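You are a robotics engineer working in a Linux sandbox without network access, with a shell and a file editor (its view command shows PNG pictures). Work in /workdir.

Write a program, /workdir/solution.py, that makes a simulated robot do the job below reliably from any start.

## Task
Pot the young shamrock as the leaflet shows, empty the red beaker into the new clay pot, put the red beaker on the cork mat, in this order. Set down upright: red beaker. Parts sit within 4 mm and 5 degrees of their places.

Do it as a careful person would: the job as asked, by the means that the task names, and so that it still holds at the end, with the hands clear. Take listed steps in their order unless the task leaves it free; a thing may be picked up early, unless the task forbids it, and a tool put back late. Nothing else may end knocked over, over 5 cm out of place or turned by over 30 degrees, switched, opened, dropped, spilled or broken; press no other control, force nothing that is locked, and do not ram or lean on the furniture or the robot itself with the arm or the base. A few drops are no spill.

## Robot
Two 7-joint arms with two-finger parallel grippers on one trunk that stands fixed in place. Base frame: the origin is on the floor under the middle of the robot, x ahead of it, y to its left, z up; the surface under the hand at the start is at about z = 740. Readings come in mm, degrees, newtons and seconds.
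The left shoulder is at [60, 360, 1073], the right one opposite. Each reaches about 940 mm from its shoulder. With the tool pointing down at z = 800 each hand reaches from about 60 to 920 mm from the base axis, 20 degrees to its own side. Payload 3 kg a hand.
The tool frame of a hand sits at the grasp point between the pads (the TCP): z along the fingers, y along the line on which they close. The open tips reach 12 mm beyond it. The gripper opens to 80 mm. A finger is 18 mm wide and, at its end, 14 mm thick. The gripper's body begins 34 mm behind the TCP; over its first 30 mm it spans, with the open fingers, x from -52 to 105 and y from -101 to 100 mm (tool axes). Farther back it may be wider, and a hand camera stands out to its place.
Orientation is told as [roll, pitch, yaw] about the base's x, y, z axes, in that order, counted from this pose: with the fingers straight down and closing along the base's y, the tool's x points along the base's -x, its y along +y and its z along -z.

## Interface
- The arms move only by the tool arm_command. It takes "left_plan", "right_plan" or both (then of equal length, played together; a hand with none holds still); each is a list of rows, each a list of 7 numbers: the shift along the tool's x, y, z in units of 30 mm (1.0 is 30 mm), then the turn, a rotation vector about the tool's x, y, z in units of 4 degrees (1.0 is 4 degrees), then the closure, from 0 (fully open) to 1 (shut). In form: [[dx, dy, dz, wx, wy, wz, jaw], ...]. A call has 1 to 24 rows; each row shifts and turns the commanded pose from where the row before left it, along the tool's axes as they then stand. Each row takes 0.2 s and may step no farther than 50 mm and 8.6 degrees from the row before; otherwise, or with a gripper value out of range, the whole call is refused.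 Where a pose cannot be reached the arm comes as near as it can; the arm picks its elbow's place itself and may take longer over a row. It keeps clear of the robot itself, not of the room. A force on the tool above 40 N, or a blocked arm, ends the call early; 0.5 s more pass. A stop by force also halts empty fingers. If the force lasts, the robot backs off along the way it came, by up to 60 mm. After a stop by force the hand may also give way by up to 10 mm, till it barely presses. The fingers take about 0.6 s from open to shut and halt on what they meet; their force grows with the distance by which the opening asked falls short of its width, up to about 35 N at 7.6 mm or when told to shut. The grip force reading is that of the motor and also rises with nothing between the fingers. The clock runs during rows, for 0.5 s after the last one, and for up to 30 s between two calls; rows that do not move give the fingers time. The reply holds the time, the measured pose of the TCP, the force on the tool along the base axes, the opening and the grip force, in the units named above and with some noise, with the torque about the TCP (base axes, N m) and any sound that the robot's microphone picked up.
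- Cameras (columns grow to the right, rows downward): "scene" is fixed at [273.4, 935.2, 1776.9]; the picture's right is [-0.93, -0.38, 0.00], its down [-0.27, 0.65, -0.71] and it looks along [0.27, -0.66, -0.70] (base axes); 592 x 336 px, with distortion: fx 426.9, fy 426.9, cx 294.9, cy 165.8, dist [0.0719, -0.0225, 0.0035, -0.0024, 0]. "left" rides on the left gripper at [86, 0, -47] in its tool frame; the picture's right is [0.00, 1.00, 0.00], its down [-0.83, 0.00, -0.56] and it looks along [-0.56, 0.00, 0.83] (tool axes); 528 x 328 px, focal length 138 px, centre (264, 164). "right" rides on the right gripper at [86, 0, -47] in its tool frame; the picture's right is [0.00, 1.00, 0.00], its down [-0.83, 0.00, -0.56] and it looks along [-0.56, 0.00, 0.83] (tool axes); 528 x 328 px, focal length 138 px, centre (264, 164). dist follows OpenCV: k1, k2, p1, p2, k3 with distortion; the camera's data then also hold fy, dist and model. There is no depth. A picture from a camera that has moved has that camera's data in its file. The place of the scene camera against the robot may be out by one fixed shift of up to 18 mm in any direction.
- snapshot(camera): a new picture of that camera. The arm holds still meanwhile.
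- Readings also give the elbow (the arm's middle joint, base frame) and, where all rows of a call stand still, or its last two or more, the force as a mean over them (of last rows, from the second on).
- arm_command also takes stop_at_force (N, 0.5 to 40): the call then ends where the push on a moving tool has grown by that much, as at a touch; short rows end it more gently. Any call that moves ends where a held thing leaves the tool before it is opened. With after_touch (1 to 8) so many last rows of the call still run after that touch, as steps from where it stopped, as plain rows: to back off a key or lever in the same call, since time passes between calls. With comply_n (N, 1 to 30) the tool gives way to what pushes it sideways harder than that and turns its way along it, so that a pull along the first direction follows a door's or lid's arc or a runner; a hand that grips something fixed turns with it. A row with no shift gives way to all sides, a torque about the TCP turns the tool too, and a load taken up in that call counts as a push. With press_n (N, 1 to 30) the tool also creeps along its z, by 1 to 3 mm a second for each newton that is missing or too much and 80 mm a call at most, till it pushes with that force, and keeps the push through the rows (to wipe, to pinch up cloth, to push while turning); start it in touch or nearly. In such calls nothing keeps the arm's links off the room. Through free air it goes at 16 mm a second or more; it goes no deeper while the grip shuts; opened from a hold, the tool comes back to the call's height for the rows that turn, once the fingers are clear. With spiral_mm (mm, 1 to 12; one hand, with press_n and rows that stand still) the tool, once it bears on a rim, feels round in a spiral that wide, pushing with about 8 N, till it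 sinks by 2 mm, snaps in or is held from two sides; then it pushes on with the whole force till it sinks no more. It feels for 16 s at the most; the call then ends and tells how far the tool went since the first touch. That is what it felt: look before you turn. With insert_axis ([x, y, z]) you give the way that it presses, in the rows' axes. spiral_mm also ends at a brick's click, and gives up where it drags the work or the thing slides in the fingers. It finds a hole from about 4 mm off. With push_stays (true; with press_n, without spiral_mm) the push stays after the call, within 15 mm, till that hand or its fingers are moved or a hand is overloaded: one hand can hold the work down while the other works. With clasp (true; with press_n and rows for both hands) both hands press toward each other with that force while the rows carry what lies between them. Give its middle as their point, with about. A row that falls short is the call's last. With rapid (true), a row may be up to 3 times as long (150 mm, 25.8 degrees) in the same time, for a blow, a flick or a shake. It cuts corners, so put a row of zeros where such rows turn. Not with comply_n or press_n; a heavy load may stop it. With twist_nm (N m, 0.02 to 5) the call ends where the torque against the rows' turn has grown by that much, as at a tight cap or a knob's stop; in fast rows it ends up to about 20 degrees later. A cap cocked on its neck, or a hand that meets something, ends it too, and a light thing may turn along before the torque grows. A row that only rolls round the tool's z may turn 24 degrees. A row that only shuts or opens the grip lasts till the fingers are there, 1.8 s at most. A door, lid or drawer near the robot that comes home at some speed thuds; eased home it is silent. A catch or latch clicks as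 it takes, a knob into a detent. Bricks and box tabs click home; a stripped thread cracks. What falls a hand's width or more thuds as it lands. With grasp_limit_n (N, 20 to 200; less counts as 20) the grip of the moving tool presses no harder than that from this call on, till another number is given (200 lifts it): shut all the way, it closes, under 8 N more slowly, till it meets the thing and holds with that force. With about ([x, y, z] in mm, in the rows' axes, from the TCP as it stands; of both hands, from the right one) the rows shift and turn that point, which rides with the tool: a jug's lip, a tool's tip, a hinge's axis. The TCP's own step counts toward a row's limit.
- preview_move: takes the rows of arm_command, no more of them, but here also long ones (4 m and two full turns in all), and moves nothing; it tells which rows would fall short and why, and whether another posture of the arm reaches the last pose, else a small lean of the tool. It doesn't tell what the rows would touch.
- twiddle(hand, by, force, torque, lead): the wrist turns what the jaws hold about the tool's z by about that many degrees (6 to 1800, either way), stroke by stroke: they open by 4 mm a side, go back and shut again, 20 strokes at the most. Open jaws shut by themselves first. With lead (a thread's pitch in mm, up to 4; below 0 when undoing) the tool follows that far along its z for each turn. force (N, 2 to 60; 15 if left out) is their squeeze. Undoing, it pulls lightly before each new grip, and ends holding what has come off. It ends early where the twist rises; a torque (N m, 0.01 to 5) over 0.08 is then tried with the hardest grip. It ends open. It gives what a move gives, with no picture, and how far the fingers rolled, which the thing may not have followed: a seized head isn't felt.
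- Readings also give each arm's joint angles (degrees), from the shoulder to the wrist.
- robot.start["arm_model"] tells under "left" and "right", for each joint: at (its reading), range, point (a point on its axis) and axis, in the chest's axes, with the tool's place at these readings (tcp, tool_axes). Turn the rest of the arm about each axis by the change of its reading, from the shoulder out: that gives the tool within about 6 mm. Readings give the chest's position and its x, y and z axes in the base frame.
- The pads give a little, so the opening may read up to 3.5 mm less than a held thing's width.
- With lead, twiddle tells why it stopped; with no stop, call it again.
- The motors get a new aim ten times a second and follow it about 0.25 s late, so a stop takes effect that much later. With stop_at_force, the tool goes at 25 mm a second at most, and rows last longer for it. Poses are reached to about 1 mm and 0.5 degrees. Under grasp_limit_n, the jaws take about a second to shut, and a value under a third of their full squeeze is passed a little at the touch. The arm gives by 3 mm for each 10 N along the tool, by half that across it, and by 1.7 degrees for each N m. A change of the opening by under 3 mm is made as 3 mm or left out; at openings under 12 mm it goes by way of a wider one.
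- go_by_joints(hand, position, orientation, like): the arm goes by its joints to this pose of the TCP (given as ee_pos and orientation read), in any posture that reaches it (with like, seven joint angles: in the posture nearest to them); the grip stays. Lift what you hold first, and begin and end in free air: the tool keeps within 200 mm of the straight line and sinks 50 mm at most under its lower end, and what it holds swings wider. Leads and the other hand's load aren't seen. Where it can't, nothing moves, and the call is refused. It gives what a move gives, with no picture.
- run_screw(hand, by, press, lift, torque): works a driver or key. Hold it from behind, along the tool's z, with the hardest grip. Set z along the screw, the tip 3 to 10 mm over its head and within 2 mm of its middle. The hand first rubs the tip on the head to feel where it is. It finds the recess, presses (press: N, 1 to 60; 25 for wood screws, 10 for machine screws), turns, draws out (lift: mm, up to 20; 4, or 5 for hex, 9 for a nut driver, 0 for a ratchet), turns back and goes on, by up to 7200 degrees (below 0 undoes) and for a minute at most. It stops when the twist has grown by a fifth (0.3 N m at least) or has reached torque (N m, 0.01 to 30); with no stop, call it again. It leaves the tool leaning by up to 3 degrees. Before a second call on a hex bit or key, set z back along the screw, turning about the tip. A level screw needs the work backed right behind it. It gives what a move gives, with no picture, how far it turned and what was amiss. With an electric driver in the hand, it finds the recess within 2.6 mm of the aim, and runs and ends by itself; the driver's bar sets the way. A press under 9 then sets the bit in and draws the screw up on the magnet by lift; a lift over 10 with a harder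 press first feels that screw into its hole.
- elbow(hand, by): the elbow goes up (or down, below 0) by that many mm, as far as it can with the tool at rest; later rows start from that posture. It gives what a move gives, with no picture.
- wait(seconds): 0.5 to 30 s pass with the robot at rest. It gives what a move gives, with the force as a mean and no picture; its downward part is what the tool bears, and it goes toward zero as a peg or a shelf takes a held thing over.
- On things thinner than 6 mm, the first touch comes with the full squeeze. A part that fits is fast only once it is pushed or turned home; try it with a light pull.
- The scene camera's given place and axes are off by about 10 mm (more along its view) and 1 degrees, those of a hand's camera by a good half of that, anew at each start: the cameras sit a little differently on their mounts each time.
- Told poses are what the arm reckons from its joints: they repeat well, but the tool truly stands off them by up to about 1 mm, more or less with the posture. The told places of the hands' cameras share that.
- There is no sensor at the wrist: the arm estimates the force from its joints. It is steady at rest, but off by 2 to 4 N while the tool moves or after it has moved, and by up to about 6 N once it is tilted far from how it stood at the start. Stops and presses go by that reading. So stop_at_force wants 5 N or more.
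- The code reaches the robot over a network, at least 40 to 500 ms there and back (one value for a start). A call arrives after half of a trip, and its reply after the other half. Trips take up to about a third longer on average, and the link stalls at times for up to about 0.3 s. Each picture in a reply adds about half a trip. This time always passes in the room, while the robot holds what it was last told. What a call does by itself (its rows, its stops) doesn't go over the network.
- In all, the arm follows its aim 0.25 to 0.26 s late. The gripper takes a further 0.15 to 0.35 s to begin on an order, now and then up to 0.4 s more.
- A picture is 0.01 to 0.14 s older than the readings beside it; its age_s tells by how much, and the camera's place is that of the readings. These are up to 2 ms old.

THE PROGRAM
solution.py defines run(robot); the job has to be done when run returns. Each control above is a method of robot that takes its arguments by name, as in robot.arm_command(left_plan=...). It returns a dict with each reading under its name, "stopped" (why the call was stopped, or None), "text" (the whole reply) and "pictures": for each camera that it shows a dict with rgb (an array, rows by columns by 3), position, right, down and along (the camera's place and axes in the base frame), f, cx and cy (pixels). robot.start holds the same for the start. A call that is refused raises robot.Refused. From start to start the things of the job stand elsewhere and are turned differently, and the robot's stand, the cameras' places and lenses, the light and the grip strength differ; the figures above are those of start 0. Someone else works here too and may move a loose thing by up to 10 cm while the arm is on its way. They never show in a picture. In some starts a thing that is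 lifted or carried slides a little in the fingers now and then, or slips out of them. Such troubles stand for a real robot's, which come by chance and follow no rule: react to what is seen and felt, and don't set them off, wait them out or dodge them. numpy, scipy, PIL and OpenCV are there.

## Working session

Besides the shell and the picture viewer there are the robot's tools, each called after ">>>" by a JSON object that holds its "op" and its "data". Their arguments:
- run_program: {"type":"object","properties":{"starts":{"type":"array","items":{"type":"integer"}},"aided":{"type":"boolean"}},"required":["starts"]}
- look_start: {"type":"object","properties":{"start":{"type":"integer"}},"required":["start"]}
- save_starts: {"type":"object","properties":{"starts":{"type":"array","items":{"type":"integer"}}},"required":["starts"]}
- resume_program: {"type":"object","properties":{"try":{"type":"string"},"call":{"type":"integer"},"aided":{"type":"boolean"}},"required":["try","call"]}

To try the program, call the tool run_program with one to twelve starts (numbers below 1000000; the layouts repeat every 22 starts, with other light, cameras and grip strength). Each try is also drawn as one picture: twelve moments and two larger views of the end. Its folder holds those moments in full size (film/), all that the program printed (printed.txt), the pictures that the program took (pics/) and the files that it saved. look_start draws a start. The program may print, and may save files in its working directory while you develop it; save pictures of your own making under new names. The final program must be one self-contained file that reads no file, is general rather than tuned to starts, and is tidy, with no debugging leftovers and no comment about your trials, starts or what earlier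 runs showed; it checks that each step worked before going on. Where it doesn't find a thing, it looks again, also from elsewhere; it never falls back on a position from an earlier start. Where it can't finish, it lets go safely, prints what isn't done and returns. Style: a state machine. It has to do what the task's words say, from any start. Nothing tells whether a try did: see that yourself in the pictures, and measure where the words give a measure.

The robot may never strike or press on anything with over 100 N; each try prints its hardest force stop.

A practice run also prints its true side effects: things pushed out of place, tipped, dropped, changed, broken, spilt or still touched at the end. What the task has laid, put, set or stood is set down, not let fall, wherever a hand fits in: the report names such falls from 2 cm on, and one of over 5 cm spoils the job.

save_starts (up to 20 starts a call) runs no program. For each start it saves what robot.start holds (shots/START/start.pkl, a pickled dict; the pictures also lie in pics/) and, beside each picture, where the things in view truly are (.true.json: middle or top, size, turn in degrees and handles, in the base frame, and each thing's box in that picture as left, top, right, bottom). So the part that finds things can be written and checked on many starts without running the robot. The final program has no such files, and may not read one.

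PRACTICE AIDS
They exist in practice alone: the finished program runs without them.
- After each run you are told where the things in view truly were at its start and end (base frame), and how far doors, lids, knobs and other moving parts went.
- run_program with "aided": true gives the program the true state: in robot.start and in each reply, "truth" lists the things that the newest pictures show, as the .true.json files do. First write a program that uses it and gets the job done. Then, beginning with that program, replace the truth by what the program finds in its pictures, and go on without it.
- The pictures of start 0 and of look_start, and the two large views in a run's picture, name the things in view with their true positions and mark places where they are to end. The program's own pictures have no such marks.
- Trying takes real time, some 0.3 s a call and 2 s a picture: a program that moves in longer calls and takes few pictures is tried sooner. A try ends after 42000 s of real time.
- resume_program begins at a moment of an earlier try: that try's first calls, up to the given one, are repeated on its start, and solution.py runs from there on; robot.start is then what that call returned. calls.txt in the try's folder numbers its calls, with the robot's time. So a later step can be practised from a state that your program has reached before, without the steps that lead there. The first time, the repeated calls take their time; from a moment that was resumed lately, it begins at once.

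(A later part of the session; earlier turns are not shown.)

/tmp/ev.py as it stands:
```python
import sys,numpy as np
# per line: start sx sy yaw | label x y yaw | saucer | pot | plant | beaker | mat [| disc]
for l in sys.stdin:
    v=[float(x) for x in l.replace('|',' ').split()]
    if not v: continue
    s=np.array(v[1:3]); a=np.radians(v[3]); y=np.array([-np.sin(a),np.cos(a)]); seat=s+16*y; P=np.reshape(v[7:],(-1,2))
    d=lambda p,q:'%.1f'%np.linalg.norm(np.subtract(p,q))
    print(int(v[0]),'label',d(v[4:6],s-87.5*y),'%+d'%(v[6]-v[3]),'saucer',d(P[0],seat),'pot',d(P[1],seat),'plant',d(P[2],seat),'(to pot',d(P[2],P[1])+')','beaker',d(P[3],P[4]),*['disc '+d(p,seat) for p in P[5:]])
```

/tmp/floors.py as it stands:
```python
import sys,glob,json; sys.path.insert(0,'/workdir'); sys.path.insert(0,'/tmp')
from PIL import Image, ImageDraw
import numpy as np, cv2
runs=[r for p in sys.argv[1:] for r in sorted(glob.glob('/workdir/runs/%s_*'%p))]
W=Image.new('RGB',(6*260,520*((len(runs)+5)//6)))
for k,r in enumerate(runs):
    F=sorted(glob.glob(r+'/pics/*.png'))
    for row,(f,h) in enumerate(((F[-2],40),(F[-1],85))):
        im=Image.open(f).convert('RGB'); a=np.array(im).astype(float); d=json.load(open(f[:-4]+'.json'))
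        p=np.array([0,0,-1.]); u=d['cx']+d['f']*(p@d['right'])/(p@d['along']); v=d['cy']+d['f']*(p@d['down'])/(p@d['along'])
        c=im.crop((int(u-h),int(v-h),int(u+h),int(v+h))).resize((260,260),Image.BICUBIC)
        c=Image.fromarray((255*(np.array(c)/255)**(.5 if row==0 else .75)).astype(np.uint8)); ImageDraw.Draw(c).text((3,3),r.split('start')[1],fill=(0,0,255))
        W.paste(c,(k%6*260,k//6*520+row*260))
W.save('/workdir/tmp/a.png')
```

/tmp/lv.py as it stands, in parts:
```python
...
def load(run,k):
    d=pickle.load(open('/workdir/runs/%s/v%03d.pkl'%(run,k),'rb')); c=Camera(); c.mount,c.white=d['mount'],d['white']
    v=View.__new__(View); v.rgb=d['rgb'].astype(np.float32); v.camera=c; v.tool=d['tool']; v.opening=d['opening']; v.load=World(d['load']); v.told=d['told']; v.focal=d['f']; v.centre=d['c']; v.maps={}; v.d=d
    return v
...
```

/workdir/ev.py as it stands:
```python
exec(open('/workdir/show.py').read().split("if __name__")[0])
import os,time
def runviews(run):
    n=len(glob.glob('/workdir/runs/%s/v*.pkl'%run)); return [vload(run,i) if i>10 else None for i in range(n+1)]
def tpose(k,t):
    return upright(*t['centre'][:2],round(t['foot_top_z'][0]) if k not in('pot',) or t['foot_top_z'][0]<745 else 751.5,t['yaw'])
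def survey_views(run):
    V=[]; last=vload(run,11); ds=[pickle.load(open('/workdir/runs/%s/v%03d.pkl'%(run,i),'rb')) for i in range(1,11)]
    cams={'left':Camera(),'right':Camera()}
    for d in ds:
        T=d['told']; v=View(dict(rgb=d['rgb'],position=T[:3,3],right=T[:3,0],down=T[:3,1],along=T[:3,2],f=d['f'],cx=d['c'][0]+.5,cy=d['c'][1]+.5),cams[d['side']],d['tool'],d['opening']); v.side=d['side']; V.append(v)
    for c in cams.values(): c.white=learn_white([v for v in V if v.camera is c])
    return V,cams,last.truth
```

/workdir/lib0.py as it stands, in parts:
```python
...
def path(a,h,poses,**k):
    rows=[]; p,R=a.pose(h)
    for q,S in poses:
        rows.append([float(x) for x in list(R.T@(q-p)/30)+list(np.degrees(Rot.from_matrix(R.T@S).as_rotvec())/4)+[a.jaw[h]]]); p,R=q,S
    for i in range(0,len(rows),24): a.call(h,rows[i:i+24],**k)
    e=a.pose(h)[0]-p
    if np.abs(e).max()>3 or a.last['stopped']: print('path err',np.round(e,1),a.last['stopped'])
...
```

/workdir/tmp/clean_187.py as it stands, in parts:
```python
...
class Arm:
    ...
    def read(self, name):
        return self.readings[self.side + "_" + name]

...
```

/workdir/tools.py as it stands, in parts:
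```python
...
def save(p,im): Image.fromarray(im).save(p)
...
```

>>> {"op": "run_program", "data": {"starts": [1076,1077,1078,1079,1080,1081]}}

```text
start 1076: the program ran to its end; ended at 730 s after 417 calls; force stops 0; side effects: none; picture: runs/187_start1076/film.png
truly, at the start (base frame, mm): wooden pot stand middle [770.0, 21.0, 750.0], turned 105.0 degrees; yellow name label middle [630.0, -148.0, 769.0], turned -67.0 degrees; glazed saucer middle [631.0, 238.0, 753.0], turned 103.0 degrees; new clay pot middle [842.0, 262.0, 783.0], turned -101.0 degrees; drainage disc middle [567.0, 405.0, 746.0], turned 18.0 degrees; coir disc middle [696.0, 391.0, 747.0], turned -16.0 degrees; young shamrock middle [827.0, -150.0, 763.0], turned 113.0 degrees; red beaker middle [718.0, -236.0, 810.0], turned 0.0 degrees; cork mat top [608.0, -316.0, 745.0], turned -79.0 degrees; second young leaf tuft middle [801.0, -162.0, 834.0], turned to 0.0 degrees (shut -45.0, open 60.0); cork mat middle [608.0, -316.0, 743.0], turned -79.0 degrees; third young leaf tuft middle [829.0, -176.0, 838.0], turned to 0.0 degrees (shut -45.0, open 60.0); first young leaf tuft middle [808.0, -127.0, 830.0], turned to 0.0 degrees (shut -45.0, open 60.0); fourth young leaf tuft middle [853.0, -157.0, 836.0], turned to 0.0 degrees (shut -45.0, open 60.0); little label block middle [630.0, -148.0, 750.0], turned -67.0 degrees
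truly, at the end (base frame, mm): wooden pot stand middle [731.0, 43.0, 750.0], turned 131.0 degrees; yellow name label middle [797.0, 101.0, 769.0], turned 131.0 degrees; glazed saucer middle [720.0, 33.0, 759.0], turned 71.0 degrees; new clay pot middle [720.0, 32.0, 795.0], turned -121.0 degrees; young shamrock middle [720.0, 33.0, 807.0], turned 130.0 degrees; red beaker middle [609.0, -317.0, 816.0], turned -20.0 degrees; cork mat top [608.0, -316.0, 745.0], turned -79.0 degrees; cork mat middle [608.0, -316.0, 743.0], turned -79.0 degrees
truly, parts that move: second young leaf tuft turns from -45 (shut) to 60 (open) degrees: 0 at the start, -18.5 to 0 on the way, -0.6 at the end; third young leaf tuft turns from -45 (shut) to 60 (open) degrees: 0 at the start, 0 to 0 on the way, 0 at the end; first young leaf tuft turns from -45 (shut) to 60 (open) degrees: 0 at the start, -2.1 to 0 on the way, -0.6 at the end; fourth young leaf tuft turns from -45 (shut) to 60 (open) degrees: 0 at the start, 0 to 0 on the way, -0 at the end; fifth young leaf tuft turns from -45 (shut) to 60 (open) degrees: 0 at the start, -36 to 0 on the way, -0.5 at the end

start 1077: the program ran to its end; ended at 656 s after 383 calls; force stops 0; side effects: none; picture: runs/187_start1077/film.png
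truly, at the start (base frame, mm): wooden pot stand middle [764.0, -71.0, 750.0], turned -89.0 degrees; yellow name label middle [631.0, -218.0, 769.0], turned -63.0 degrees; glazed saucer middle [657.0, 156.0, 753.0], turned -86.0 degrees; new clay pot middle [839.0, 196.0, 783.0], turned -105.0 degrees; drainage disc middle [592.0, 296.0, 746.0], turned 154.0 degrees; coir disc middle [905.0, 375.0, 747.0], turned -97.0 degrees; young shamrock middle [779.0, -325.0, 763.0], turned -88.0 degrees; red beaker middle [744.0, -236.0, 810.0], turned -176.0 degrees; cork mat top [597.0, -356.0, 745.0], turned 6.0 degrees; fourth young leaf tuft middle [757.0, -310.0, 836.0], turned to 0.0 degrees (shut -45.0, open 60.0); fifth young leaf tuft middle [757.0, -341.0, 834.0], turned to 0.0 degrees (shut -45.0, open 60.0); third young leaf tuft middle [786.0, -300.0, 838.0], turned to 0.0 degrees (shut -45.0, open 60.0); little label block middle [631.0, -218.0, 750.0], turned -63.0 degrees; first young leaf tuft middle [788.0, -353.0, 830.0], turned to 0.0 degrees (shut -45.0, open 60.0); second young leaf tuft middle [807.0, -323.0, 834.0], turned to 0.0 degrees (shut -45.0, open 60.0); cork mat middle [597.0, -356.0, 743.0], turned 6.0 degrees
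truly, at the end (base frame, mm): wooden pot stand middle [764.0, -71.0, 750.0], turned -89.0 degrees; yellow name label middle [676.0, -72.0, 769.0], turned -89.0 degrees; glazed saucer middle [780.0, -72.0, 759.0], turned -115.0 degrees; new clay pot middle [780.0, -71.0, 795.0], turned -121.0 degrees; young shamrock middle [781.0, -71.0, 807.0], turned -92.0 degrees; red beaker middle [597.0, -356.0, 816.0], turned 22.0 degrees; cork mat top [597.0, -356.0, 745.0], turned 6.0 degrees; cork mat middle [597.0, -356.0, 743.0], turned 6.0 degrees
truly, parts that move: fourth young leaf tuft turns from -45 (shut) to 60 (open) degrees: 0 at the start, 0 to 0 on the way, -0 at the end; fifth young leaf tuft turns from -45 (shut) to 60 (open) degrees: 0 at the start, -32.1 to 0 on the way, -0.4 at the end; third young leaf tuft turns from -45 (shut) to 60 (open) degrees: 0 at the start, 0 to 0 on the way, 0 at the end; first young leaf tuft turns from -45 (shut) to 60 (open) degrees: 0 at the start, -1.5 to 0 on the way, -0.6 at the end; second young leaf tuft turns from -45 (shut) to 60 (open) degrees: 0 at the start, -17.2 to 0 on the way, -0.6 at the end

start 1078: the program ran to its end; ended at 827 s after 452 calls; force stops 0; side effects: none; picture: runs/187_start1078/film.png
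truly, at the start (base frame, mm): wooden pot stand middle [799.0, -62.0, 750.0], turned -110.0 degrees; yellow name label middle [611.0, -185.0, 769.0], turned -66.0 degrees; glazed saucer middle [638.0, 170.0, 753.0], turned -9.0 degrees; new clay pot middle [815.0, 155.0, 783.0], turned -90.0 degrees; drainage disc middle [842.0, 308.0, 746.0], turned -101.0 degrees; coir disc middle [613.0, 445.0, 747.0], turned 102.0 degrees; young shamrock middle [736.0, -259.0, 763.0], turned -36.0 degrees; red beaker middle [878.0, -312.0, 810.0], turned -62.0 degrees; cork mat top [658.0, -388.0, 745.0], turned 8.0 degrees; fourth young leaf tuft middle [711.0, -267.0, 836.0], turned to 0.0 degrees (shut -45.0, open 60.0); third young leaf tuft middle [720.0, -239.0, 838.0], turned to 0.0 degrees (shut -45.0, open 60.0); fifth young leaf tuft middle [735.0, -287.0, 834.0], turned to 0.0 degrees (shut -45.0, open 60.0); second young leaf tuft middle [752.0, -237.0, 834.0], turned to 0.0 degrees (shut -45.0, open 60.0); first young leaf tuft middle [764.0, -270.0, 830.0], turned to 0.0 degrees (shut -45.0, open 60.0); little label block middle [611.0, -185.0, 750.0], turned -66.0 degrees
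truly, at the end (base frame, mm): wooden pot stand middle [799.0, -63.0, 750.0], turned -123.0 degrees; yellow name label middle [726.0, -15.0, 769.0], turned -123.0 degrees; glazed saucer middle [812.0, -72.0, 759.0], turned -25.0 degrees; new clay pot middle [812.0, -72.0, 795.0], turned -106.0 degrees; young shamrock middle [811.0, -70.0, 807.0], turned -102.0 degrees; red beaker middle [656.0, -390.0, 816.0], turned -90.0 degrees; cork mat top [658.0, -388.0, 745.0], turned 8.0 degrees
truly, parts that move: fourth young leaf tuft turns from -45 (shut) to 60 (open) degrees: 0 at the start, -10.9 to 0.6 on the way, -0.3 at the end; third young leaf tuft turns from -45 (shut) to 60 (open) degrees: 0 at the start, 0 to 0.7 on the way, 0.1 at the end; fifth young leaf tuft turns from -45 (shut) to 60 (open) degrees: 0 at the start, -28.8 to 0.7 on the way, -0.2 at the end; second young leaf tuft turns from -45 (shut) to 60 (open) degrees: 0 at the start, -21.9 to 11.2 on the way, -0.5 at the end; first young leaf tuft turns from -45 (shut) to 60 (open) degrees: 0 at the start, -5.2 to 0.5 on the way, -0.5 at the end

start 1079: the program ran to its end; ended at 631 s after 347 calls; force stops 0; side effects: none; picture: runs/187_start1079/film.png
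truly, at the start (base frame, mm): wooden pot stand middle [815.0, -55.0, 750.0], turned -97.0 degrees; yellow name label middle [632.0, -222.0, 769.0], turned -104.0 degrees; glazed saucer middle [592.0, 110.0, 753.0], turned 177.0 degrees; new clay pot middle [826.0, 201.0, 783.0], turned -81.0 degrees; drainage disc middle [592.0, 292.0, 746.0], turned -47.0 degrees; coir disc middle [780.0, 340.0, 747.0], turned 86.0 degrees; young shamrock middle [804.0, -223.0, 763.0], turned 8.0 degrees; red beaker middle [842.0, -348.0, 810.0], turned -130.0 degrees; cork mat top [652.0, -360.0, 745.0], turned 30.0 degrees; third young leaf tuft middle [779.0, -219.0, 838.0], turned to 0.0 degrees (shut -45.0, open 60.0); fourth young leaf tuft middle [791.0, -246.0, 836.0], turned to 0.0 degrees (shut -45.0, open 60.0); second young leaf tuft middle [800.0, -196.0, 834.0], turned to 0.0 degrees (shut -45.0, open 60.0); fifth young leaf tuft middle [823.0, -243.0, 834.0], turned to 0.0 degrees (shut -45.0, open 60.0); little label block middle [632.0, -222.0, 750.0], turned -104.0 degrees; first young leaf tuft middle [831.0, -211.0, 830.0], turned to 0.0 degrees (shut -45.0, open 60.0); cork mat middle [652.0, -360.0, 743.0], turned 30.0 degrees
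truly, at the end (base frame, mm): wooden pot stand middle [790.0, -68.0, 750.0], turned -97.0 degrees; yellow name label middle [703.0, -57.0, 769.0], turned -97.0 degrees; glazed saucer middle [806.0, -71.0, 759.0], turned 159.0 degrees; new clay pot middle [806.0, -71.0, 795.0], turned -106.0 degrees; young shamrock middle [807.0, -69.0, 807.0], turned 9.0 degrees; red beaker middle [652.0, -359.0, 816.0], turned -120.0 degrees; cork mat top [652.0, -360.0, 745.0], turned 30.0 degrees
truly, parts that move: third young leaf tuft turns from -45 (shut) to 60 (open) degrees: 0 at the start, 0 to 1.5 on the way, 0.7 at the end; fourth young leaf tuft turns from -45 (shut) to 60 (open) degrees: 0 at the start, -12.1 to 0 on the way, -0.6 at the end; second young leaf tuft turns from -45 (shut) to 60 (open) degrees: 0 at the start, -21 to 0 on the way, -0.6 at the end; fifth young leaf tuft turns from -45 (shut) to 60 (open) degrees: 0 at the start, 0 to 0 on the way, -0 at the end; first young leaf tuft turns from -45 (shut) to 60 (open) degrees: 0 at the start, 0 to 0 on the way, -0 at the end

start 1080: the program ran to its end; ended at 735 s after 329 calls; force stops 0; side effects: none; picture: runs/187_start1080/film.png
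truly, at the start (base frame, mm): wooden pot stand middle [787.0, 32.0, 750.0], turned 7.0 degrees; yellow name label middle [623.0, -75.0, 769.0], turned -109.0 degrees; glazed saucer middle [629.0, 288.0, 753.0], turned 36.0 degrees; new clay pot middle [857.0, 389.0, 783.0], turned 113.0 degrees; drainage disc middle [569.0, 468.0, 746.0], turned 135.0 degrees; coir disc middle [691.0, 504.0, 747.0], turned -70.0 degrees; young shamrock middle [805.0, -151.0, 763.0], turned 12.0 degrees; red beaker middle [783.0, -391.0, 810.0], turned 35.0 degrees; cork mat top [647.0, -246.0, 745.0], turned -43.0 degrees; third young leaf tuft middle [780.0, -150.0, 838.0], turned to 0.0 degrees (shut -45.0, open 60.0); fourth young leaf tuft middle [794.0, -176.0, 836.0], turned to 0.0 degrees (shut -45.0, open 60.0); fifth young leaf tuft middle [825.0, -170.0, 834.0], turned to 0.0 degrees (shut -45.0, open 60.0); second young leaf tuft middle [799.0, -124.0, 834.0], turned to 0.0 degrees (shut -45.0, open 60.0); first young leaf tuft middle [831.0, -138.0, 830.0], turned to 0.0 degrees (shut -45.0, open 60.0); cork mat middle [647.0, -246.0, 743.0], turned -43.0 degrees
truly, at the end (base frame, mm): wooden pot stand middle [787.0, 32.0, 750.0], turned 7.0 degrees; yellow name label middle [797.0, -54.0, 769.0], turned 6.0 degrees; glazed saucer middle [786.0, 48.0, 759.0], turned 45.0 degrees; new clay pot middle [787.0, 49.0, 795.0], turned 105.0 degrees; coir disc middle [786.0, 48.0, 777.0], turned -109.0 degrees; young shamrock middle [785.0, 48.0, 807.0], turned 23.0 degrees; red beaker middle [646.0, -248.0, 816.0], turned 69.0 degrees; cork mat top [647.0, -247.0, 745.0], turned -43.0 degrees
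truly, parts that move: third young leaf tuft turns from -45 (shut) to 60 (open) degrees: 0 at the start, 0 to 0.1 on the way, 0.1 at the end; fourth young leaf tuft turns from -45 (shut) to 60 (open) degrees: 0 at the start, -11.1 to 0 on the way, -0.7 at the end; fifth young leaf tuft turns from -45 (shut) to 60 (open) degrees: 0 at the start, 0 to 0 on the way, 0 at the end; second young leaf tuft turns from -45 (shut) to 60 (open) degrees: 0 at the start, -21.8 to 0 on the way, -0.6 at the end; first young leaf tuft turns from -45 (shut) to 60 (open) degrees: 0 at the start, 0 to 0 on the way, -0 at the end

start 1081: the program ran to its end; ended at 508 s after 278 calls; force stops 0; side effects: none; picture: runs/187_start1081/film.png
truly, at the start (base frame, mm): wooden pot stand middle [741.0, 20.0, 750.0], turned -89.0 degrees; yellow name label middle [632.0, -127.0, 769.0], turned -100.0 degrees; glazed saucer middle [639.0, 271.0, 753.0], turned -81.0 degrees; new clay pot middle [852.0, 247.0, 783.0], turned -76.0 degrees; drainage disc middle [782.0, 441.0, 746.0], turned -102.0 degrees; coir disc middle [615.0, 434.0, 747.0], turned 7.0 degrees; young shamrock middle [670.0, -422.0, 763.0], turned 180.0 degrees; red beaker middle [753.0, -165.0, 810.0], turned 157.0 degrees; cork mat top [625.0, -265.0, 745.0], turned -118.0 degrees; fifth young leaf tuft middle [655.0, -400.0, 834.0], turned to 0.0 degrees (shut -45.0, open 60.0); fourth young leaf tuft middle [686.0, -401.0, 836.0], turned to 0.0 degrees (shut -45.0, open 60.0); first young leaf tuft middle [642.0, -430.0, 830.0], turned to 0.0 degrees (shut -45.0, open 60.0); third young leaf tuft middle [695.0, -429.0, 838.0], turned to 0.0 degrees (shut -45.0, open 60.0); little label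 block middle [632.0, -127.0, 750.0], turned -100.0 degrees; second young leaf tuft middle [670.0, -450.0, 834.0], turned to 0.0 degrees (shut -45.0, open 60.0); cork mat middle [625.0, -265.0, 743.0], turned -118.0 degrees
truly, at the end (base frame, mm): wooden pot stand middle [741.0, 20.0, 750.0], turned -89.0 degrees; yellow name label middle [654.0, 18.0, 769.0], turned -89.0 degrees; glazed saucer middle [757.0, 21.0, 759.0], turned -125.0 degrees; new clay pot middle [758.0, 21.0, 795.0], turned -86.0 degrees; young shamrock middle [759.0, 22.0, 807.0], turned 124.0 degrees; red beaker middle [625.0, -265.0, 816.0], turned 10.0 degrees; cork mat top [625.0, -265.0, 745.0], turned -118.0 degrees
truly, parts that move: fifth young leaf tuft turns from -45 (shut) to 60 (open) degrees: 0 at the start, 0 to 0 on the way, 0 at the end; fourth young leaf tuft turns from -45 (shut) to 60 (open) degrees: 0 at the start, -12 to 0 on the way, -0.6 at the end; first young leaf tuft turns from -45 (shut) to 60 (open) degrees: 0 at the start, 0 to 0 on the way, 0 at the end; third young leaf tuft turns from -45 (shut) to 60 (open) degrees: 0 at the start, -0.4 to 0 on the way, -0.2 at the end; second young leaf tuft turns from -45 (shut) to 60 (open) degrees: 0 at the start, -21.2 to 0 on the way, -0.6 at the end
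```

```bash
cd /workdir; cat runs/187_start*/printed.txt; python3 /tmp/ev.py <<'EOF'
1076 731 43 131 797 101 131 720 33 720 32 720 33 609 -317 608 -316
1077 764 -71 -89 676 -72 -89 780 -72 780 -71 781 -71 597 -356 597 -356
1078 799 -63 -123 726 -15 -123 812 -72 812 -72 811 -70 656 -390 658 -388
1079 790 -68 -97 703 -57 -97 806 -71 806 -71 807 -69 652 -359 652 -360
1080 787 32 7 797 -54 6 786 48 787 49 785 48 646 -248 647 -247 786 48
1081 741 20 -89 654 18 -89 757 21 758 21 759 22 625 -265 625 -265
EOF
python3 /tmp/floors.py 187
```

```text
1076 label 0.6 +0 saucer 1.2 pot 1.2 plant 1.2 (to pot 1.0) beaker 1.4
1077 label 0.7 +0 saucer 1.3 pot 0.3 plant 1.0 (to pot 1.0) beaker 0.0
1078 label 0.5 +0 saucer 0.5 pot 0.5 plant 2.2 (to pot 2.2) beaker 2.8
1079 label 0.4 +0 saucer 1.1 pot 1.1 plant 1.5 (to pot 2.2) beaker 1.0
1080 label 1.1 -1 saucer 1.0 pot 2.2 plant 0.1 (to pot 2.2) beaker 1.4 disc 1.0
1081 label 0.7 +0 saucer 0.7 pot 1.2 plant 2.6 (to pot 1.4) beaker 0.0
```

View /workdir/tmp/a.png

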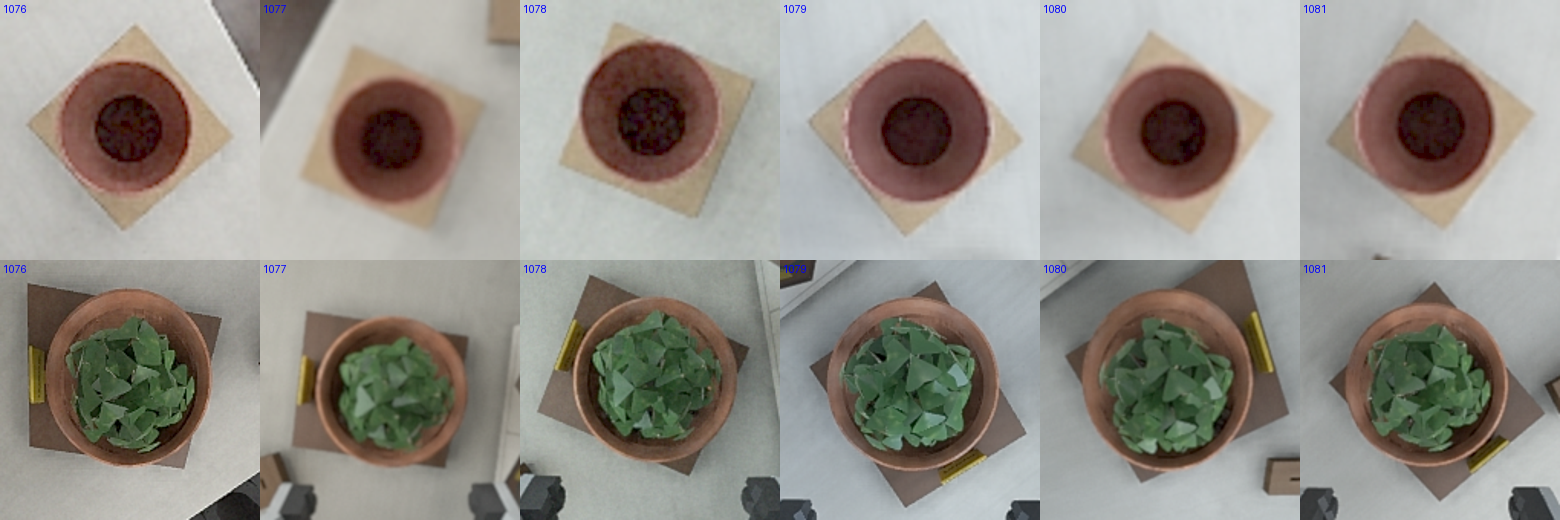

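```bash
cd /workdir; cat /tmp/floors.py
```

```text
import sys,glob,json; sys.path.insert(0,'/workdir'); sys.path.insert(0,'/tmp')
from PIL import Image, ImageDraw
import numpy as np, cv2
runs=[r for p in sys.argv[1:] for r in sorted(glob.glob('/workdir/runs/%s_*'%p))]
W=Image.new('RGB',(6*260,520*((len(runs)+5)//6)))
for k,r in enumerate(runs):
    F=sorted(glob.glob(r+'/pics/*.png'))
    for row,(f,h) in enumerate(((F[-2],40),(F[-1],85))):
        im=Image.open(f).convert('RGB'); a=np.array(im).astype(float); d=json.load(open(f[:-4]+'.json'))
        p=np.array([0,0,-1.]); u=d['cx']+d['f']*(p@d['right'])/(p@d['along']); v=d['cy']+d['f']*(p@d['down'])/(p@d['along'])
        c=im.crop((int(u-h),int(v-h),int(u+h),int(v+h))).resize((260,260),Image.BICUBIC)
        c=Image.fromarray((255*(np.array(c)/255)**(.5 if row==0 else .75)).astype(np.uint8)); ImageDraw.Draw(c).text((3,3),r.split('start')[1],fill=(0,0,255))
        W.paste(c,(k%6*260,k//6*520+row*260))
W.save('/workdir/tmp/a.png')
```

>>> {"op": "run_program", "data": {"starts": [1082,1083,1084,1085,1086,1087]}}

```text
start 1082: the program ran to its end; ended at 902 s after 539 calls; force stops 0; side effects: none; picture: runs/188_start1082/film.png
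truly, at the start (base frame, mm): wooden pot stand middle [677.0, 42.0, 750.0], turned -63.0 degrees; yellow name label middle [623.0, -138.0, 769.0], turned -99.0 degrees; glazed saucer middle [651.0, 270.0, 753.0], turned -168.0 degrees; new clay pot middle [854.0, 396.0, 783.0], turned 87.0 degrees; drainage disc middle [583.0, 439.0, 746.0], turned -116.0 degrees; coir disc middle [717.0, 411.0, 747.0], turned 50.0 degrees; young shamrock middle [745.0, -314.0, 763.0], turned 125.0 degrees; red beaker middle [787.0, -162.0, 810.0], turned 85.0 degrees; cork mat top [589.0, -290.0, 745.0], turned -87.0 degrees; first young leaf tuft middle [722.0, -296.0, 830.0], turned to 0.0 degrees (shut -45.0, open 60.0); little label block middle [623.0, -138.0, 750.0], turned -99.0 degrees; second young leaf tuft middle [723.0, -330.0, 834.0], turned to 0.0 degrees (shut -45.0, open 60.0); fifth young leaf tuft middle [754.0, -288.0, 834.0], turned to 0.0 degrees (shut -45.0, open 60.0); cork mat middle [589.0, -290.0, 743.0], turned -87.0 degrees; third young leaf tuft middle [754.0, -338.0, 838.0], turned to 0.0 degrees (shut -45.0, open 60.0); fourth young leaf tuft middle [772.0, -314.0, 836.0], turned to 0.0 degrees (shut -45.0, open 60.0)
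truly, at the end (base frame, mm): wooden pot stand middle [671.0, 50.0, 750.0], turned -67.0 degrees; yellow name label middle [590.0, 16.0, 769.0], turned -66.0 degrees; glazed saucer middle [685.0, 58.0, 759.0], turned 155.0 degrees; new clay pot middle [686.0, 57.0, 795.0], turned 49.0 degrees; young shamrock middle [685.0, 57.0, 807.0], turned 149.0 degrees; red beaker middle [589.0, -290.0, 816.0], turned -37.0 degrees; cork mat top [589.0, -290.0, 745.0], turned -87.0 degrees
truly, parts that move: first young leaf tuft turns from -45 (shut) to 60 (open) degrees: 0 at the start, -1.5 to 0 on the way, -0.5 at the end; second young leaf tuft turns from -45 (shut) to 60 (open) degrees: 0 at the start, -17.8 to 0 on the way, -0.7 at the end; fifth young leaf tuft turns from -45 (shut) to 60 (open) degrees: 0 at the start, -28.7 to 0 on the way, -0.4 at the end; third young leaf tuft turns from -45 (shut) to 60 (open) degrees: 0 at the start, 0 to 0 on the way, 0 at the end; fourth young leaf tuft turns from -45 (shut) to 60 (open) degrees: 0 at the start, 0 to 0 on the way, 0 at the end

start 1083: the program ran to its end; ended at 775 s after 443 calls; force stops 0; side effects: none; picture: runs/188_start1083/film.png
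truly, at the start (base frame, mm): wooden pot stand middle [825.0, -74.0, 750.0], turned -103.0 degrees; yellow name label middle [619.0, -177.0, 769.0], turned -100.0 degrees; glazed saucer middle [604.0, 239.0, 753.0], turned -179.0 degrees; new clay pot middle [765.0, 288.0, 783.0], turned 89.0 degrees; drainage disc middle [590.0, 386.0, 746.0], turned -158.0 degrees; coir disc middle [742.0, 449.0, 747.0], turned -146.0 degrees; young shamrock middle [622.0, -1.0, 763.0], turned 142.0 degrees; red beaker middle [863.0, -316.0, 810.0], turned 91.0 degrees; cork mat top [653.0, -369.0, 745.0], turned -50.0 degrees; fifth young leaf tuft middle [624.0, 27.0, 834.0], turned to 0.0 degrees (shut -45.0, open 60.0); first young leaf tuft middle [595.0, 11.0, 830.0], turned to 0.0 degrees (shut -45.0, open 60.0); second young leaf tuft middle [605.0, -23.0, 834.0], turned to 0.0 degrees (shut -45.0, open 60.0); fourth young leaf tuft middle [648.0, 7.0, 836.0], turned to 0.0 degrees (shut -45.0, open 60.0); third young leaf tuft middle [637.0, -21.0, 838.0], turned to 0.0 degrees (shut -45.0, open 60.0); little label block middle [619.0, -177.0, 750.0], turned -100.0 degrees; cork mat middle [653.0, -369.0, 743.0], turned -50.0 degrees
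truly, at the end (base frame, mm): wooden pot stand middle [801.0, -88.0, 750.0], turned -103.0 degrees; yellow name label middle [715.0, -69.0, 769.0], turned -103.0 degrees; glazed saucer middle [816.0, -91.0, 759.0], turned 135.0 degrees; new clay pot middle [818.0, -92.0, 795.0], turned 59.0 degrees; young shamrock middle [819.0, -92.0, 807.0], turned 129.0 degrees; red beaker middle [653.0, -368.0, 816.0], turned 70.0 degrees; cork mat top [653.0, -369.0, 745.0], turned -50.0 degrees
truly, parts that move: fifth young leaf tuft turns from -45 (shut) to 60 (open) degrees: 0 at the start, -29 to 0 on the way, -0.5 at the end; first young leaf tuft turns from -45 (shut) to 60 (open) degrees: 0 at the start, -1.4 to 0 on the way, -0.6 at the end; second young leaf tuft turns from -45 (shut) to 60 (open) degrees: 0 at the start, -18.2 to 0 on the way, -0.5 at the end; fourth young leaf tuft turns from -45 (shut) to 60 (open) degrees: 0 at the start, 0 to 0 on the way, 0 at the end; third young leaf tuft turns from -45 (shut) to 60 (open) degrees: 0 at the start, 0 to 0 on the way, 0 at the end

start 1084: the program ran to its end; ended at 828 s after 485 calls; force stops 0; side effects: none; picture: runs/188_start1084/film.png
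truly, at the start (base frame, mm): wooden pot stand middle [777.0, -128.0, 750.0], turned 170.0 degrees; yellow name label middle [591.0, -256.0, 769.0], turned -67.0 degrees; glazed saucer middle [579.0, 125.0, 753.0], turned 49.0 degrees; new clay pot middle [823.0, 127.0, 783.0], turned -66.0 degrees; drainage disc middle [587.0, -81.0, 746.0], turned -30.0 degrees; coir disc middle [802.0, 365.0, 747.0], turned -135.0 degrees; young shamrock middle [851.0, -303.0, 763.0], turned -164.0 degrees; red beaker middle [774.0, -474.0, 810.0], turned 117.0 degrees; cork mat top [608.0, -420.0, 745.0], turned -1.0 degrees
truly, at the end (base frame, mm): wooden pot stand middle [769.0, -72.0, 750.0], turned 170.0 degrees; yellow name label middle [784.0, 14.0, 769.0], turned 170.0 degrees; glazed saucer middle [766.0, -88.0, 759.0], turned 26.0 degrees; new clay pot middle [766.0, -87.0, 795.0], turned -74.0 degrees; coir disc middle [769.0, -87.0, 777.0], turned -154.0 degrees; young shamrock middle [768.0, -89.0, 807.0], turned -159.0 degrees; red beaker middle [608.0, -420.0, 816.0], turned 139.0 degrees; cork mat top [608.0, -421.0, 745.0], turned -1.0 degrees; cork mat middle [608.0, -421.0, 743.0], turned -1.0 degrees
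truly, parts that move: fifth young leaf tuft turns from -45 (shut) to 60 (open) degrees: 0 at the start, -42.3 to 0 on the way, -0.5 at the end; fourth young leaf tuft turns from -45 (shut) to 60 (open) degrees: 0 at the start, 0 to 0.2 on the way, 0 at the end; first young leaf tuft turns from -45 (shut) to 60 (open) degrees: 0 at the start, -1.6 to 7.3 on the way, -0.6 at the end; third young leaf tuft turns from -45 (shut) to 60 (open) degrees: 0 at the start, -0.2 to 0 on the way, -0 at the end; second young leaf tuft turns from -45 (shut) to 60 (open) degrees: 0 at the start, -17.9 to 0 on the way, -0.6 at the end

start 1085: the program ran to its end; ended at 636 s after 317 calls; force stops 0; side effects: none; picture: runs/188_start1085/film.png
truly, at the start (base frame, mm): wooden pot stand middle [790.0, 17.0, 750.0], turned -84.0 degrees; yellow name label middle [616.0, -98.0, 769.0], turned -112.0 degrees; glazed saucer middle [758.0, 406.0, 753.0], turned 171.0 degrees; new clay pot middle [734.0, 223.0, 783.0], turned -177.0 degrees; drainage disc middle [604.0, 92.0, 746.0], turned 88.0 degrees; coir disc middle [615.0, 495.0, 747.0], turned -107.0 degrees; young shamrock middle [840.0, -154.0, 763.0], turned 45.0 degrees; red beaker middle [663.0, -397.0, 810.0], turned 152.0 degrees; cork mat top [588.0, -211.0, 745.0], turned 91.0 degrees; third young leaf tuft middle [818.0, -166.0, 838.0], turned to 0.0 degrees (shut -45.0, open 60.0); cork mat middle [588.0, -211.0, 743.0], turned 91.0 degrees; fourth young leaf tuft middle [844.0, -180.0, 836.0], turned to 0.0 degrees (shut -45.0, open 60.0); second young leaf tuft middle [820.0, -135.0, 834.0], turned to 0.0 degrees (shut -45.0, open 60.0)
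truly, at the end (base frame, mm): wooden pot stand middle [763.0, 33.0, 750.0], turned -84.0 degrees; yellow name label middle [676.0, 24.0, 769.0], turned -84.0 degrees; glazed saucer middle [778.0, 33.0, 759.0], turned 161.0 degrees; new clay pot middle [779.0, 33.0, 795.0], turned 144.0 degrees; young shamrock middle [779.0, 35.0, 807.0], turned 68.0 degrees; red beaker middle [589.0, -212.0, 816.0], turned 169.0 degrees; cork mat top [589.0, -211.0, 745.0], turned 91.0 degrees
truly, parts that move: third young leaf tuft turns from -45 (shut) to 60 (open) degrees: 0 at the start, 0 to 0.1 on the way, 0 at the end; fourth young leaf tuft turns from -45 (shut) to 60 (open) degrees: 0 at the start, -11.3 to 0 on the way, -0.6 at the end; second young leaf tuft turns from -45 (shut) to 60 (open) degrees: 0 at the start, -21.6 to 0 on the way, -0.7 at the end; first young leaf tuft turns from -45 (shut) to 60 (open) degrees: 0 at the start, 0 to 0 on the way, 0 at the end; fifth young leaf tuft turns from -45 (shut) to 60 (open) degrees: 0 at the start, 0 to 0 on the way, 0 at the end

start 1086: the program ran to its end; ended at 835 s after 459 calls; force stops 0; side effects: none; picture: runs/188_start1086/film.png
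truly, at the start (base frame, mm): wooden pot stand middle [644.0, -73.0, 750.0], turned -92.0 degrees; yellow name label middle [609.0, -264.0, 769.0], turned -98.0 degrees; glazed saucer middle [855.0, 298.0, 753.0], turned -52.0 degrees; new clay pot middle [633.0, 181.0, 783.0], turned 176.0 degrees; drainage disc middle [805.0, 76.0, 746.0], turned 131.0 degrees; coir disc middle [857.0, -25.0, 747.0], turned -115.0 degrees; young shamrock middle [901.0, -130.0, 763.0], turned -116.0 degrees; red beaker middle [705.0, -257.0, 810.0], turned -72.0 degrees; cork mat top [732.0, -480.0, 745.0], turned -73.0 degrees; little label block middle [609.0, -264.0, 750.0], turned -98.0 degrees
truly, at the end (base frame, mm): wooden pot stand middle [644.0, -73.0, 750.0], turned -92.0 degrees; yellow name label middle [556.0, -70.0, 769.0], turned -92.0 degrees; glazed saucer middle [661.0, -72.0, 759.0], turned -69.0 degrees; new clay pot middle [660.0, -73.0, 795.0], turned 129.0 degrees; coir disc middle [659.0, -74.0, 777.0], turned 99.0 degrees; young shamrock middle [661.0, -75.0, 807.0], turned -48.0 degrees; red beaker middle [732.0, -479.0, 816.0], turned 178.0 degrees; cork mat top [732.0, -480.0, 745.0], turned -73.0 degrees
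truly, parts that move: fourth young leaf tuft turns from -45 (shut) to 60 (open) degrees: 0 at the start, -35.2 to 0 on the way, -0.2 at the end; fifth young leaf tuft turns from -45 (shut) to 60 (open) degrees: 0 at the start, -42.3 to 0 on the way, -0.5 at the end; third young leaf tuft turns from -45 (shut) to 60 (open) degrees: 0 at the start, 0 to 9.4 on the way, 0.2 at the end; first young leaf tuft turns from -45 (shut) to 60 (open) degrees: 0 at the start, -15.9 to 6.3 on the way, 0.1 at the end; second young leaf tuft turns from -45 (shut) to 60 (open) degrees: 0 at the start, -17.7 to 0.1 on the way, -0.6 at the end

start 1087: the program ran to its end; ended at 592 s after 280 calls; force stops 0; side effects: none; picture: runs/188_start1087/film.png
truly, at the start (base frame, mm): wooden pot stand middle [608.0, 9.0, 750.0], turned -2.0 degrees; yellow name label middle [612.0, -154.0, 769.0], turned -101.0 degrees; glazed saucer middle [620.0, 215.0, 753.0], turned -87.0 degrees; new clay pot middle [828.0, 218.0, 783.0], turned -86.0 degrees; drainage disc middle [716.0, 346.0, 746.0], turned -166.0 degrees; coir disc middle [884.0, 352.0, 747.0], turned 17.0 degrees; young shamrock middle [746.0, 82.0, 763.0], turned -90.0 degrees; red beaker middle [750.0, -309.0, 810.0], turned -45.0 degrees; cork mat top [611.0, -377.0, 745.0], turned -118.0 degrees; fourth young leaf tuft middle [725.0, 98.0, 836.0], turned to 0.0 degrees (shut -45.0, open 60.0); fifth young leaf tuft middle [723.0, 67.0, 834.0], turned to 0.0 degrees (shut -45.0, open 60.0); third young leaf tuft middle [753.0, 107.0, 838.0], turned to 0.0 degrees (shut -45.0, open 60.0); cork mat middle [611.0, -377.0, 743.0], turned -118.0 degrees; little label block middle [612.0, -154.0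, 750.0], turned -101.0 degrees; first young leaf tuft middle [754.0, 54.0, 830.0], turned to 0.0 degrees (shut -45.0, open 60.0); second young leaf tuft middle [774.0, 83.0, 834.0], turned to 0.0 degrees (shut -45.0, open 60.0)
truly, at the end (base frame, mm): wooden pot stand middle [608.0, 9.0, 750.0], turned -2.0 degrees; yellow name label middle [605.0, -78.0, 769.0], turned -3.0 degrees; glazed saucer middle [608.0, 25.0, 759.0], turned -91.0 degrees; new clay pot middle [610.0, 26.0, 795.0], turned -134.0 degrees; coir disc middle [608.0, 27.0, 777.0], turned 48.0 degrees; young shamrock middle [609.0, 26.0, 807.0], turned -42.0 degrees; red beaker middle [611.0, -376.0, 816.0], turned 167.0 degrees; cork mat top [611.0, -377.0, 745.0], turned -118.0 degrees; cork mat middle [611.0, -377.0, 743.0], turned -118.0 degrees
truly, parts that move: fourth young leaf tuft turns from -45 (shut) to 60 (open) degrees: 0 at the start, 0 to 0 on the way, -0 at the end; fifth young leaf tuft turns from -45 (shut) to 60 (open) degrees: 0 at the start, -28.3 to 0 on the way, -0.6 at the end; third young leaf tuft turns from -45 (shut) to 60 (open) degrees: 0 at the start, 0 to 0 on the way, 0 at the end; first young leaf tuft turns from -45 (shut) to 60 (open) degrees: 0 at the start, -2.5 to 0 on the way, -0.5 at the end; second young leaf tuft turns from -45 (shut) to 60 (open) degrees: 0 at the start, -17.7 to 0 on the way, -0.6 at the end
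```

```bash
cd /workdir; cat runs/188_start*/printed.txt; python3 /tmp/ev.py <<'EOF'
1082 671 50 -67 590 16 -66 685 58 686 57 685 57 589 -290 589 -290
1083 801 -88 -103 715 -69 -103 816 -91 818 -92 819 -92 653 -368 653 -369
1084 769 -72 170 784 14 170 766 -88 766 -87 768 -89 608 -420 608 -421 769 -87
1085 763 33 -84 676 24 -84 778 33 779 33 779 35 589 -212 589 -211
1086 644 -73 -92 556 -70 -92 661 -72 660 -73 661 -75 732 -479 732 -480 659 -74
1087 608 9 -2 605 -78 -3 608 25 610 26 609 26 611 -376 611 -377 608 27
EOF
cat > /tmp/fl2.py <<'EOF'
import sys,glob,json
from PIL import Image, ImageDraw
import numpy as np, cv2
runs=[r for p in sys.argv[1:] for r in sorted(glob.glob('/workdir/runs/%s_*'%p))]
W=Image.new('RGB',(6*250,250*((len(runs)+5)//6)+250*((len(runs)+5)//6)))
for k,r in enumerate(runs):
    F=sorted(glob.glob(r+'/pics/*.png'))
    for row,(f,h) in enumerate(((F[-2],16),(F[-1],85))):
        im=Image.open(f).convert('RGB'); d=json.load(open(f[:-4]+'.json'))
        p=np.array([0,0,-1.]); u=d['cx']+d['f']*(p@d['right'])/(p@d['along']); v=d['cy']+d['f']*(p@d['down'])/(p@d['along'])
        c=im.crop((int(u-h),int(v-h),int(u+h),int(v+h)))
        if row==0:
            a=cv2.GaussianBlur(np.array(c).astype(np.float32),(0,0),0.7); a=a*110/np.median(a[10:22,10:22,0]); c=Image.fromarray(a.clip(0,255).astype(np.uint8))
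        else: c=Image.fromarray((255*(np.array(c)/255)**.6).astype(np.uint8))
        c=c.resize((250,250),Image.BICUBIC); ImageDraw.Draw(c).text((3,3),r.split('start')[1],fill=(0,0,255))
        W.paste(c,(k%6*250,k//6*500+row*250))
W.save('/workdir/tmp/a.png')
EOF
python3 /tmp/fl2.py 187 188
```

```text
1082 label 0.5 +1 saucer 1.9 pot 0.8 plant 1.0 (to pot 1.0) beaker 0.0
1083 label 1.0 +0 saucer 0.8 pot 1.5 plant 2.4 (to pot 1.0) beaker 1.0
1084 label 0.3 +0 saucer 0.3 pot 0.8 plant 2.2 (to pot 2.8) beaker 1.0 disc 2.9
1085 label 0.1 +0 saucer 1.9 pot 1.7 plant 0.3 (to pot 2.0) beaker 1.0
1086 label 0.6 +0 saucer 1.9 pot 0.6 plant 1.8 (to pot 2.2) beaker 1.0 disc 1.1
1087 label 0.4 -1 saucer 0.6 pot 1.8 plant 1.1 (to pot 1.0) beaker 1.0 disc 2.1
```

View /workdir/tmp/a.png

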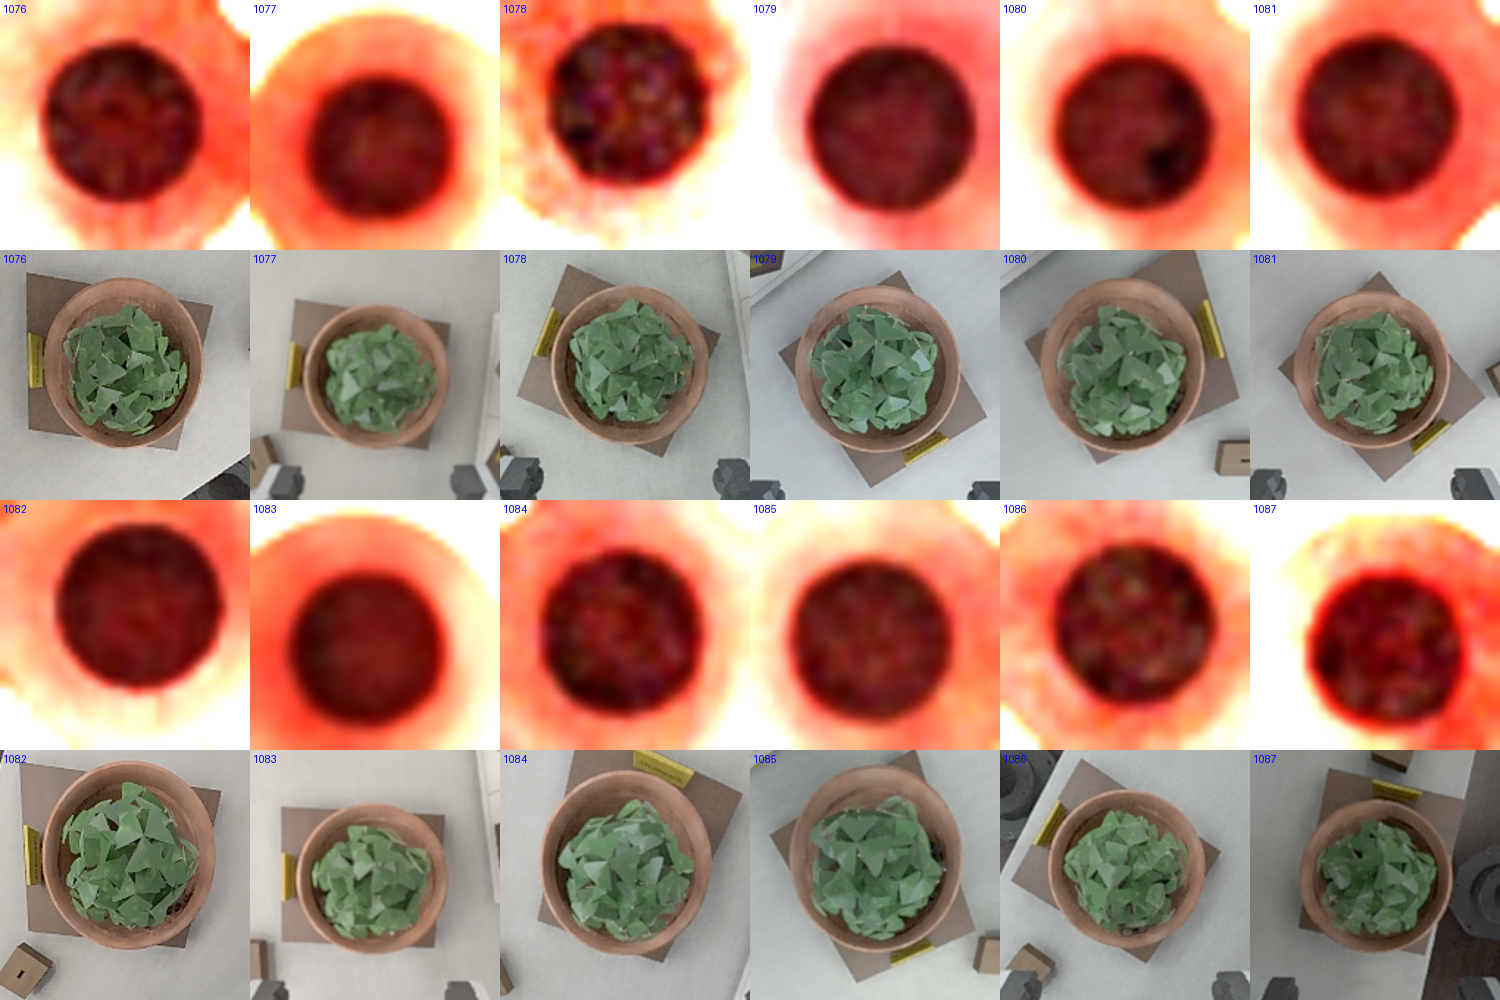

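```bash
cd /workdir
cat > /tmp/fl3.py <<'EOF'
import sys,glob,json,os
from PIL import Image, ImageDraw
import numpy as np, cv2
runs=[r for r in sorted(glob.glob('/workdir/runs/1[3-9]*_start*')) if int(r.split('/')[-1][:3])>=134 and not os.path.exists(r+'/log.txt') and os.path.exists(r+'/printed.txt') and 'not done' not in open(r+'/printed.txt').read()]
print(len(runs)); S=125; C=12
W=Image.new('RGB',(C*S,S*((len(runs)+C-1)//C)))
for k,r in enumerate(runs):
    F=sorted(glob.glob(r+'/pics/*.png'),key=lambda f:int(f.split('/')[-1].split('_')[0])); f=F[-2]; h=15
    im=Image.open(f).convert('RGB'); d=json.load(open(f[:-4]+'.json'))
    p=np.array([0,0,-1.]); u=d['cx']+d['f']*(p@d['right'])/(p@d['along']); v=d['cy']+d['f']*(p@d['down'])/(p@d['along'])
    c=im.crop((int(u-h),int(v-h),int(u+h),int(v+h)))
    a=cv2.GaussianBlur(np.array(c).astype(np.float32),(0,0),0.7)[...,0]; a=a*150/np.median(a[10:20,10:20]); c=Image.fromarray(a.clip(0,255).astype(np.uint8)).convert('RGB')
    c=c.resize((S,S),Image.BICUBIC); ImageDraw.Draw(c).text((3,3),r.split('start')[1],fill=(0,0,255)); W.paste(c,(k%C*S,k//C*S))
W.save('/workdir/tmp/a.png')
EOF
python3 /tmp/fl3.py
```

```text
80Traceback (most recent call last):
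  File "/tmp/fl3.py", line 8, in <module>
    F=sorted(glob.glob(r+'/pics/*.png'),key=lambda f:int(f.split('/')[-1].split('_')[0])); f=F[-2]; h=15
                                                                                             ~^^^^
IndexError: list index out of range
```

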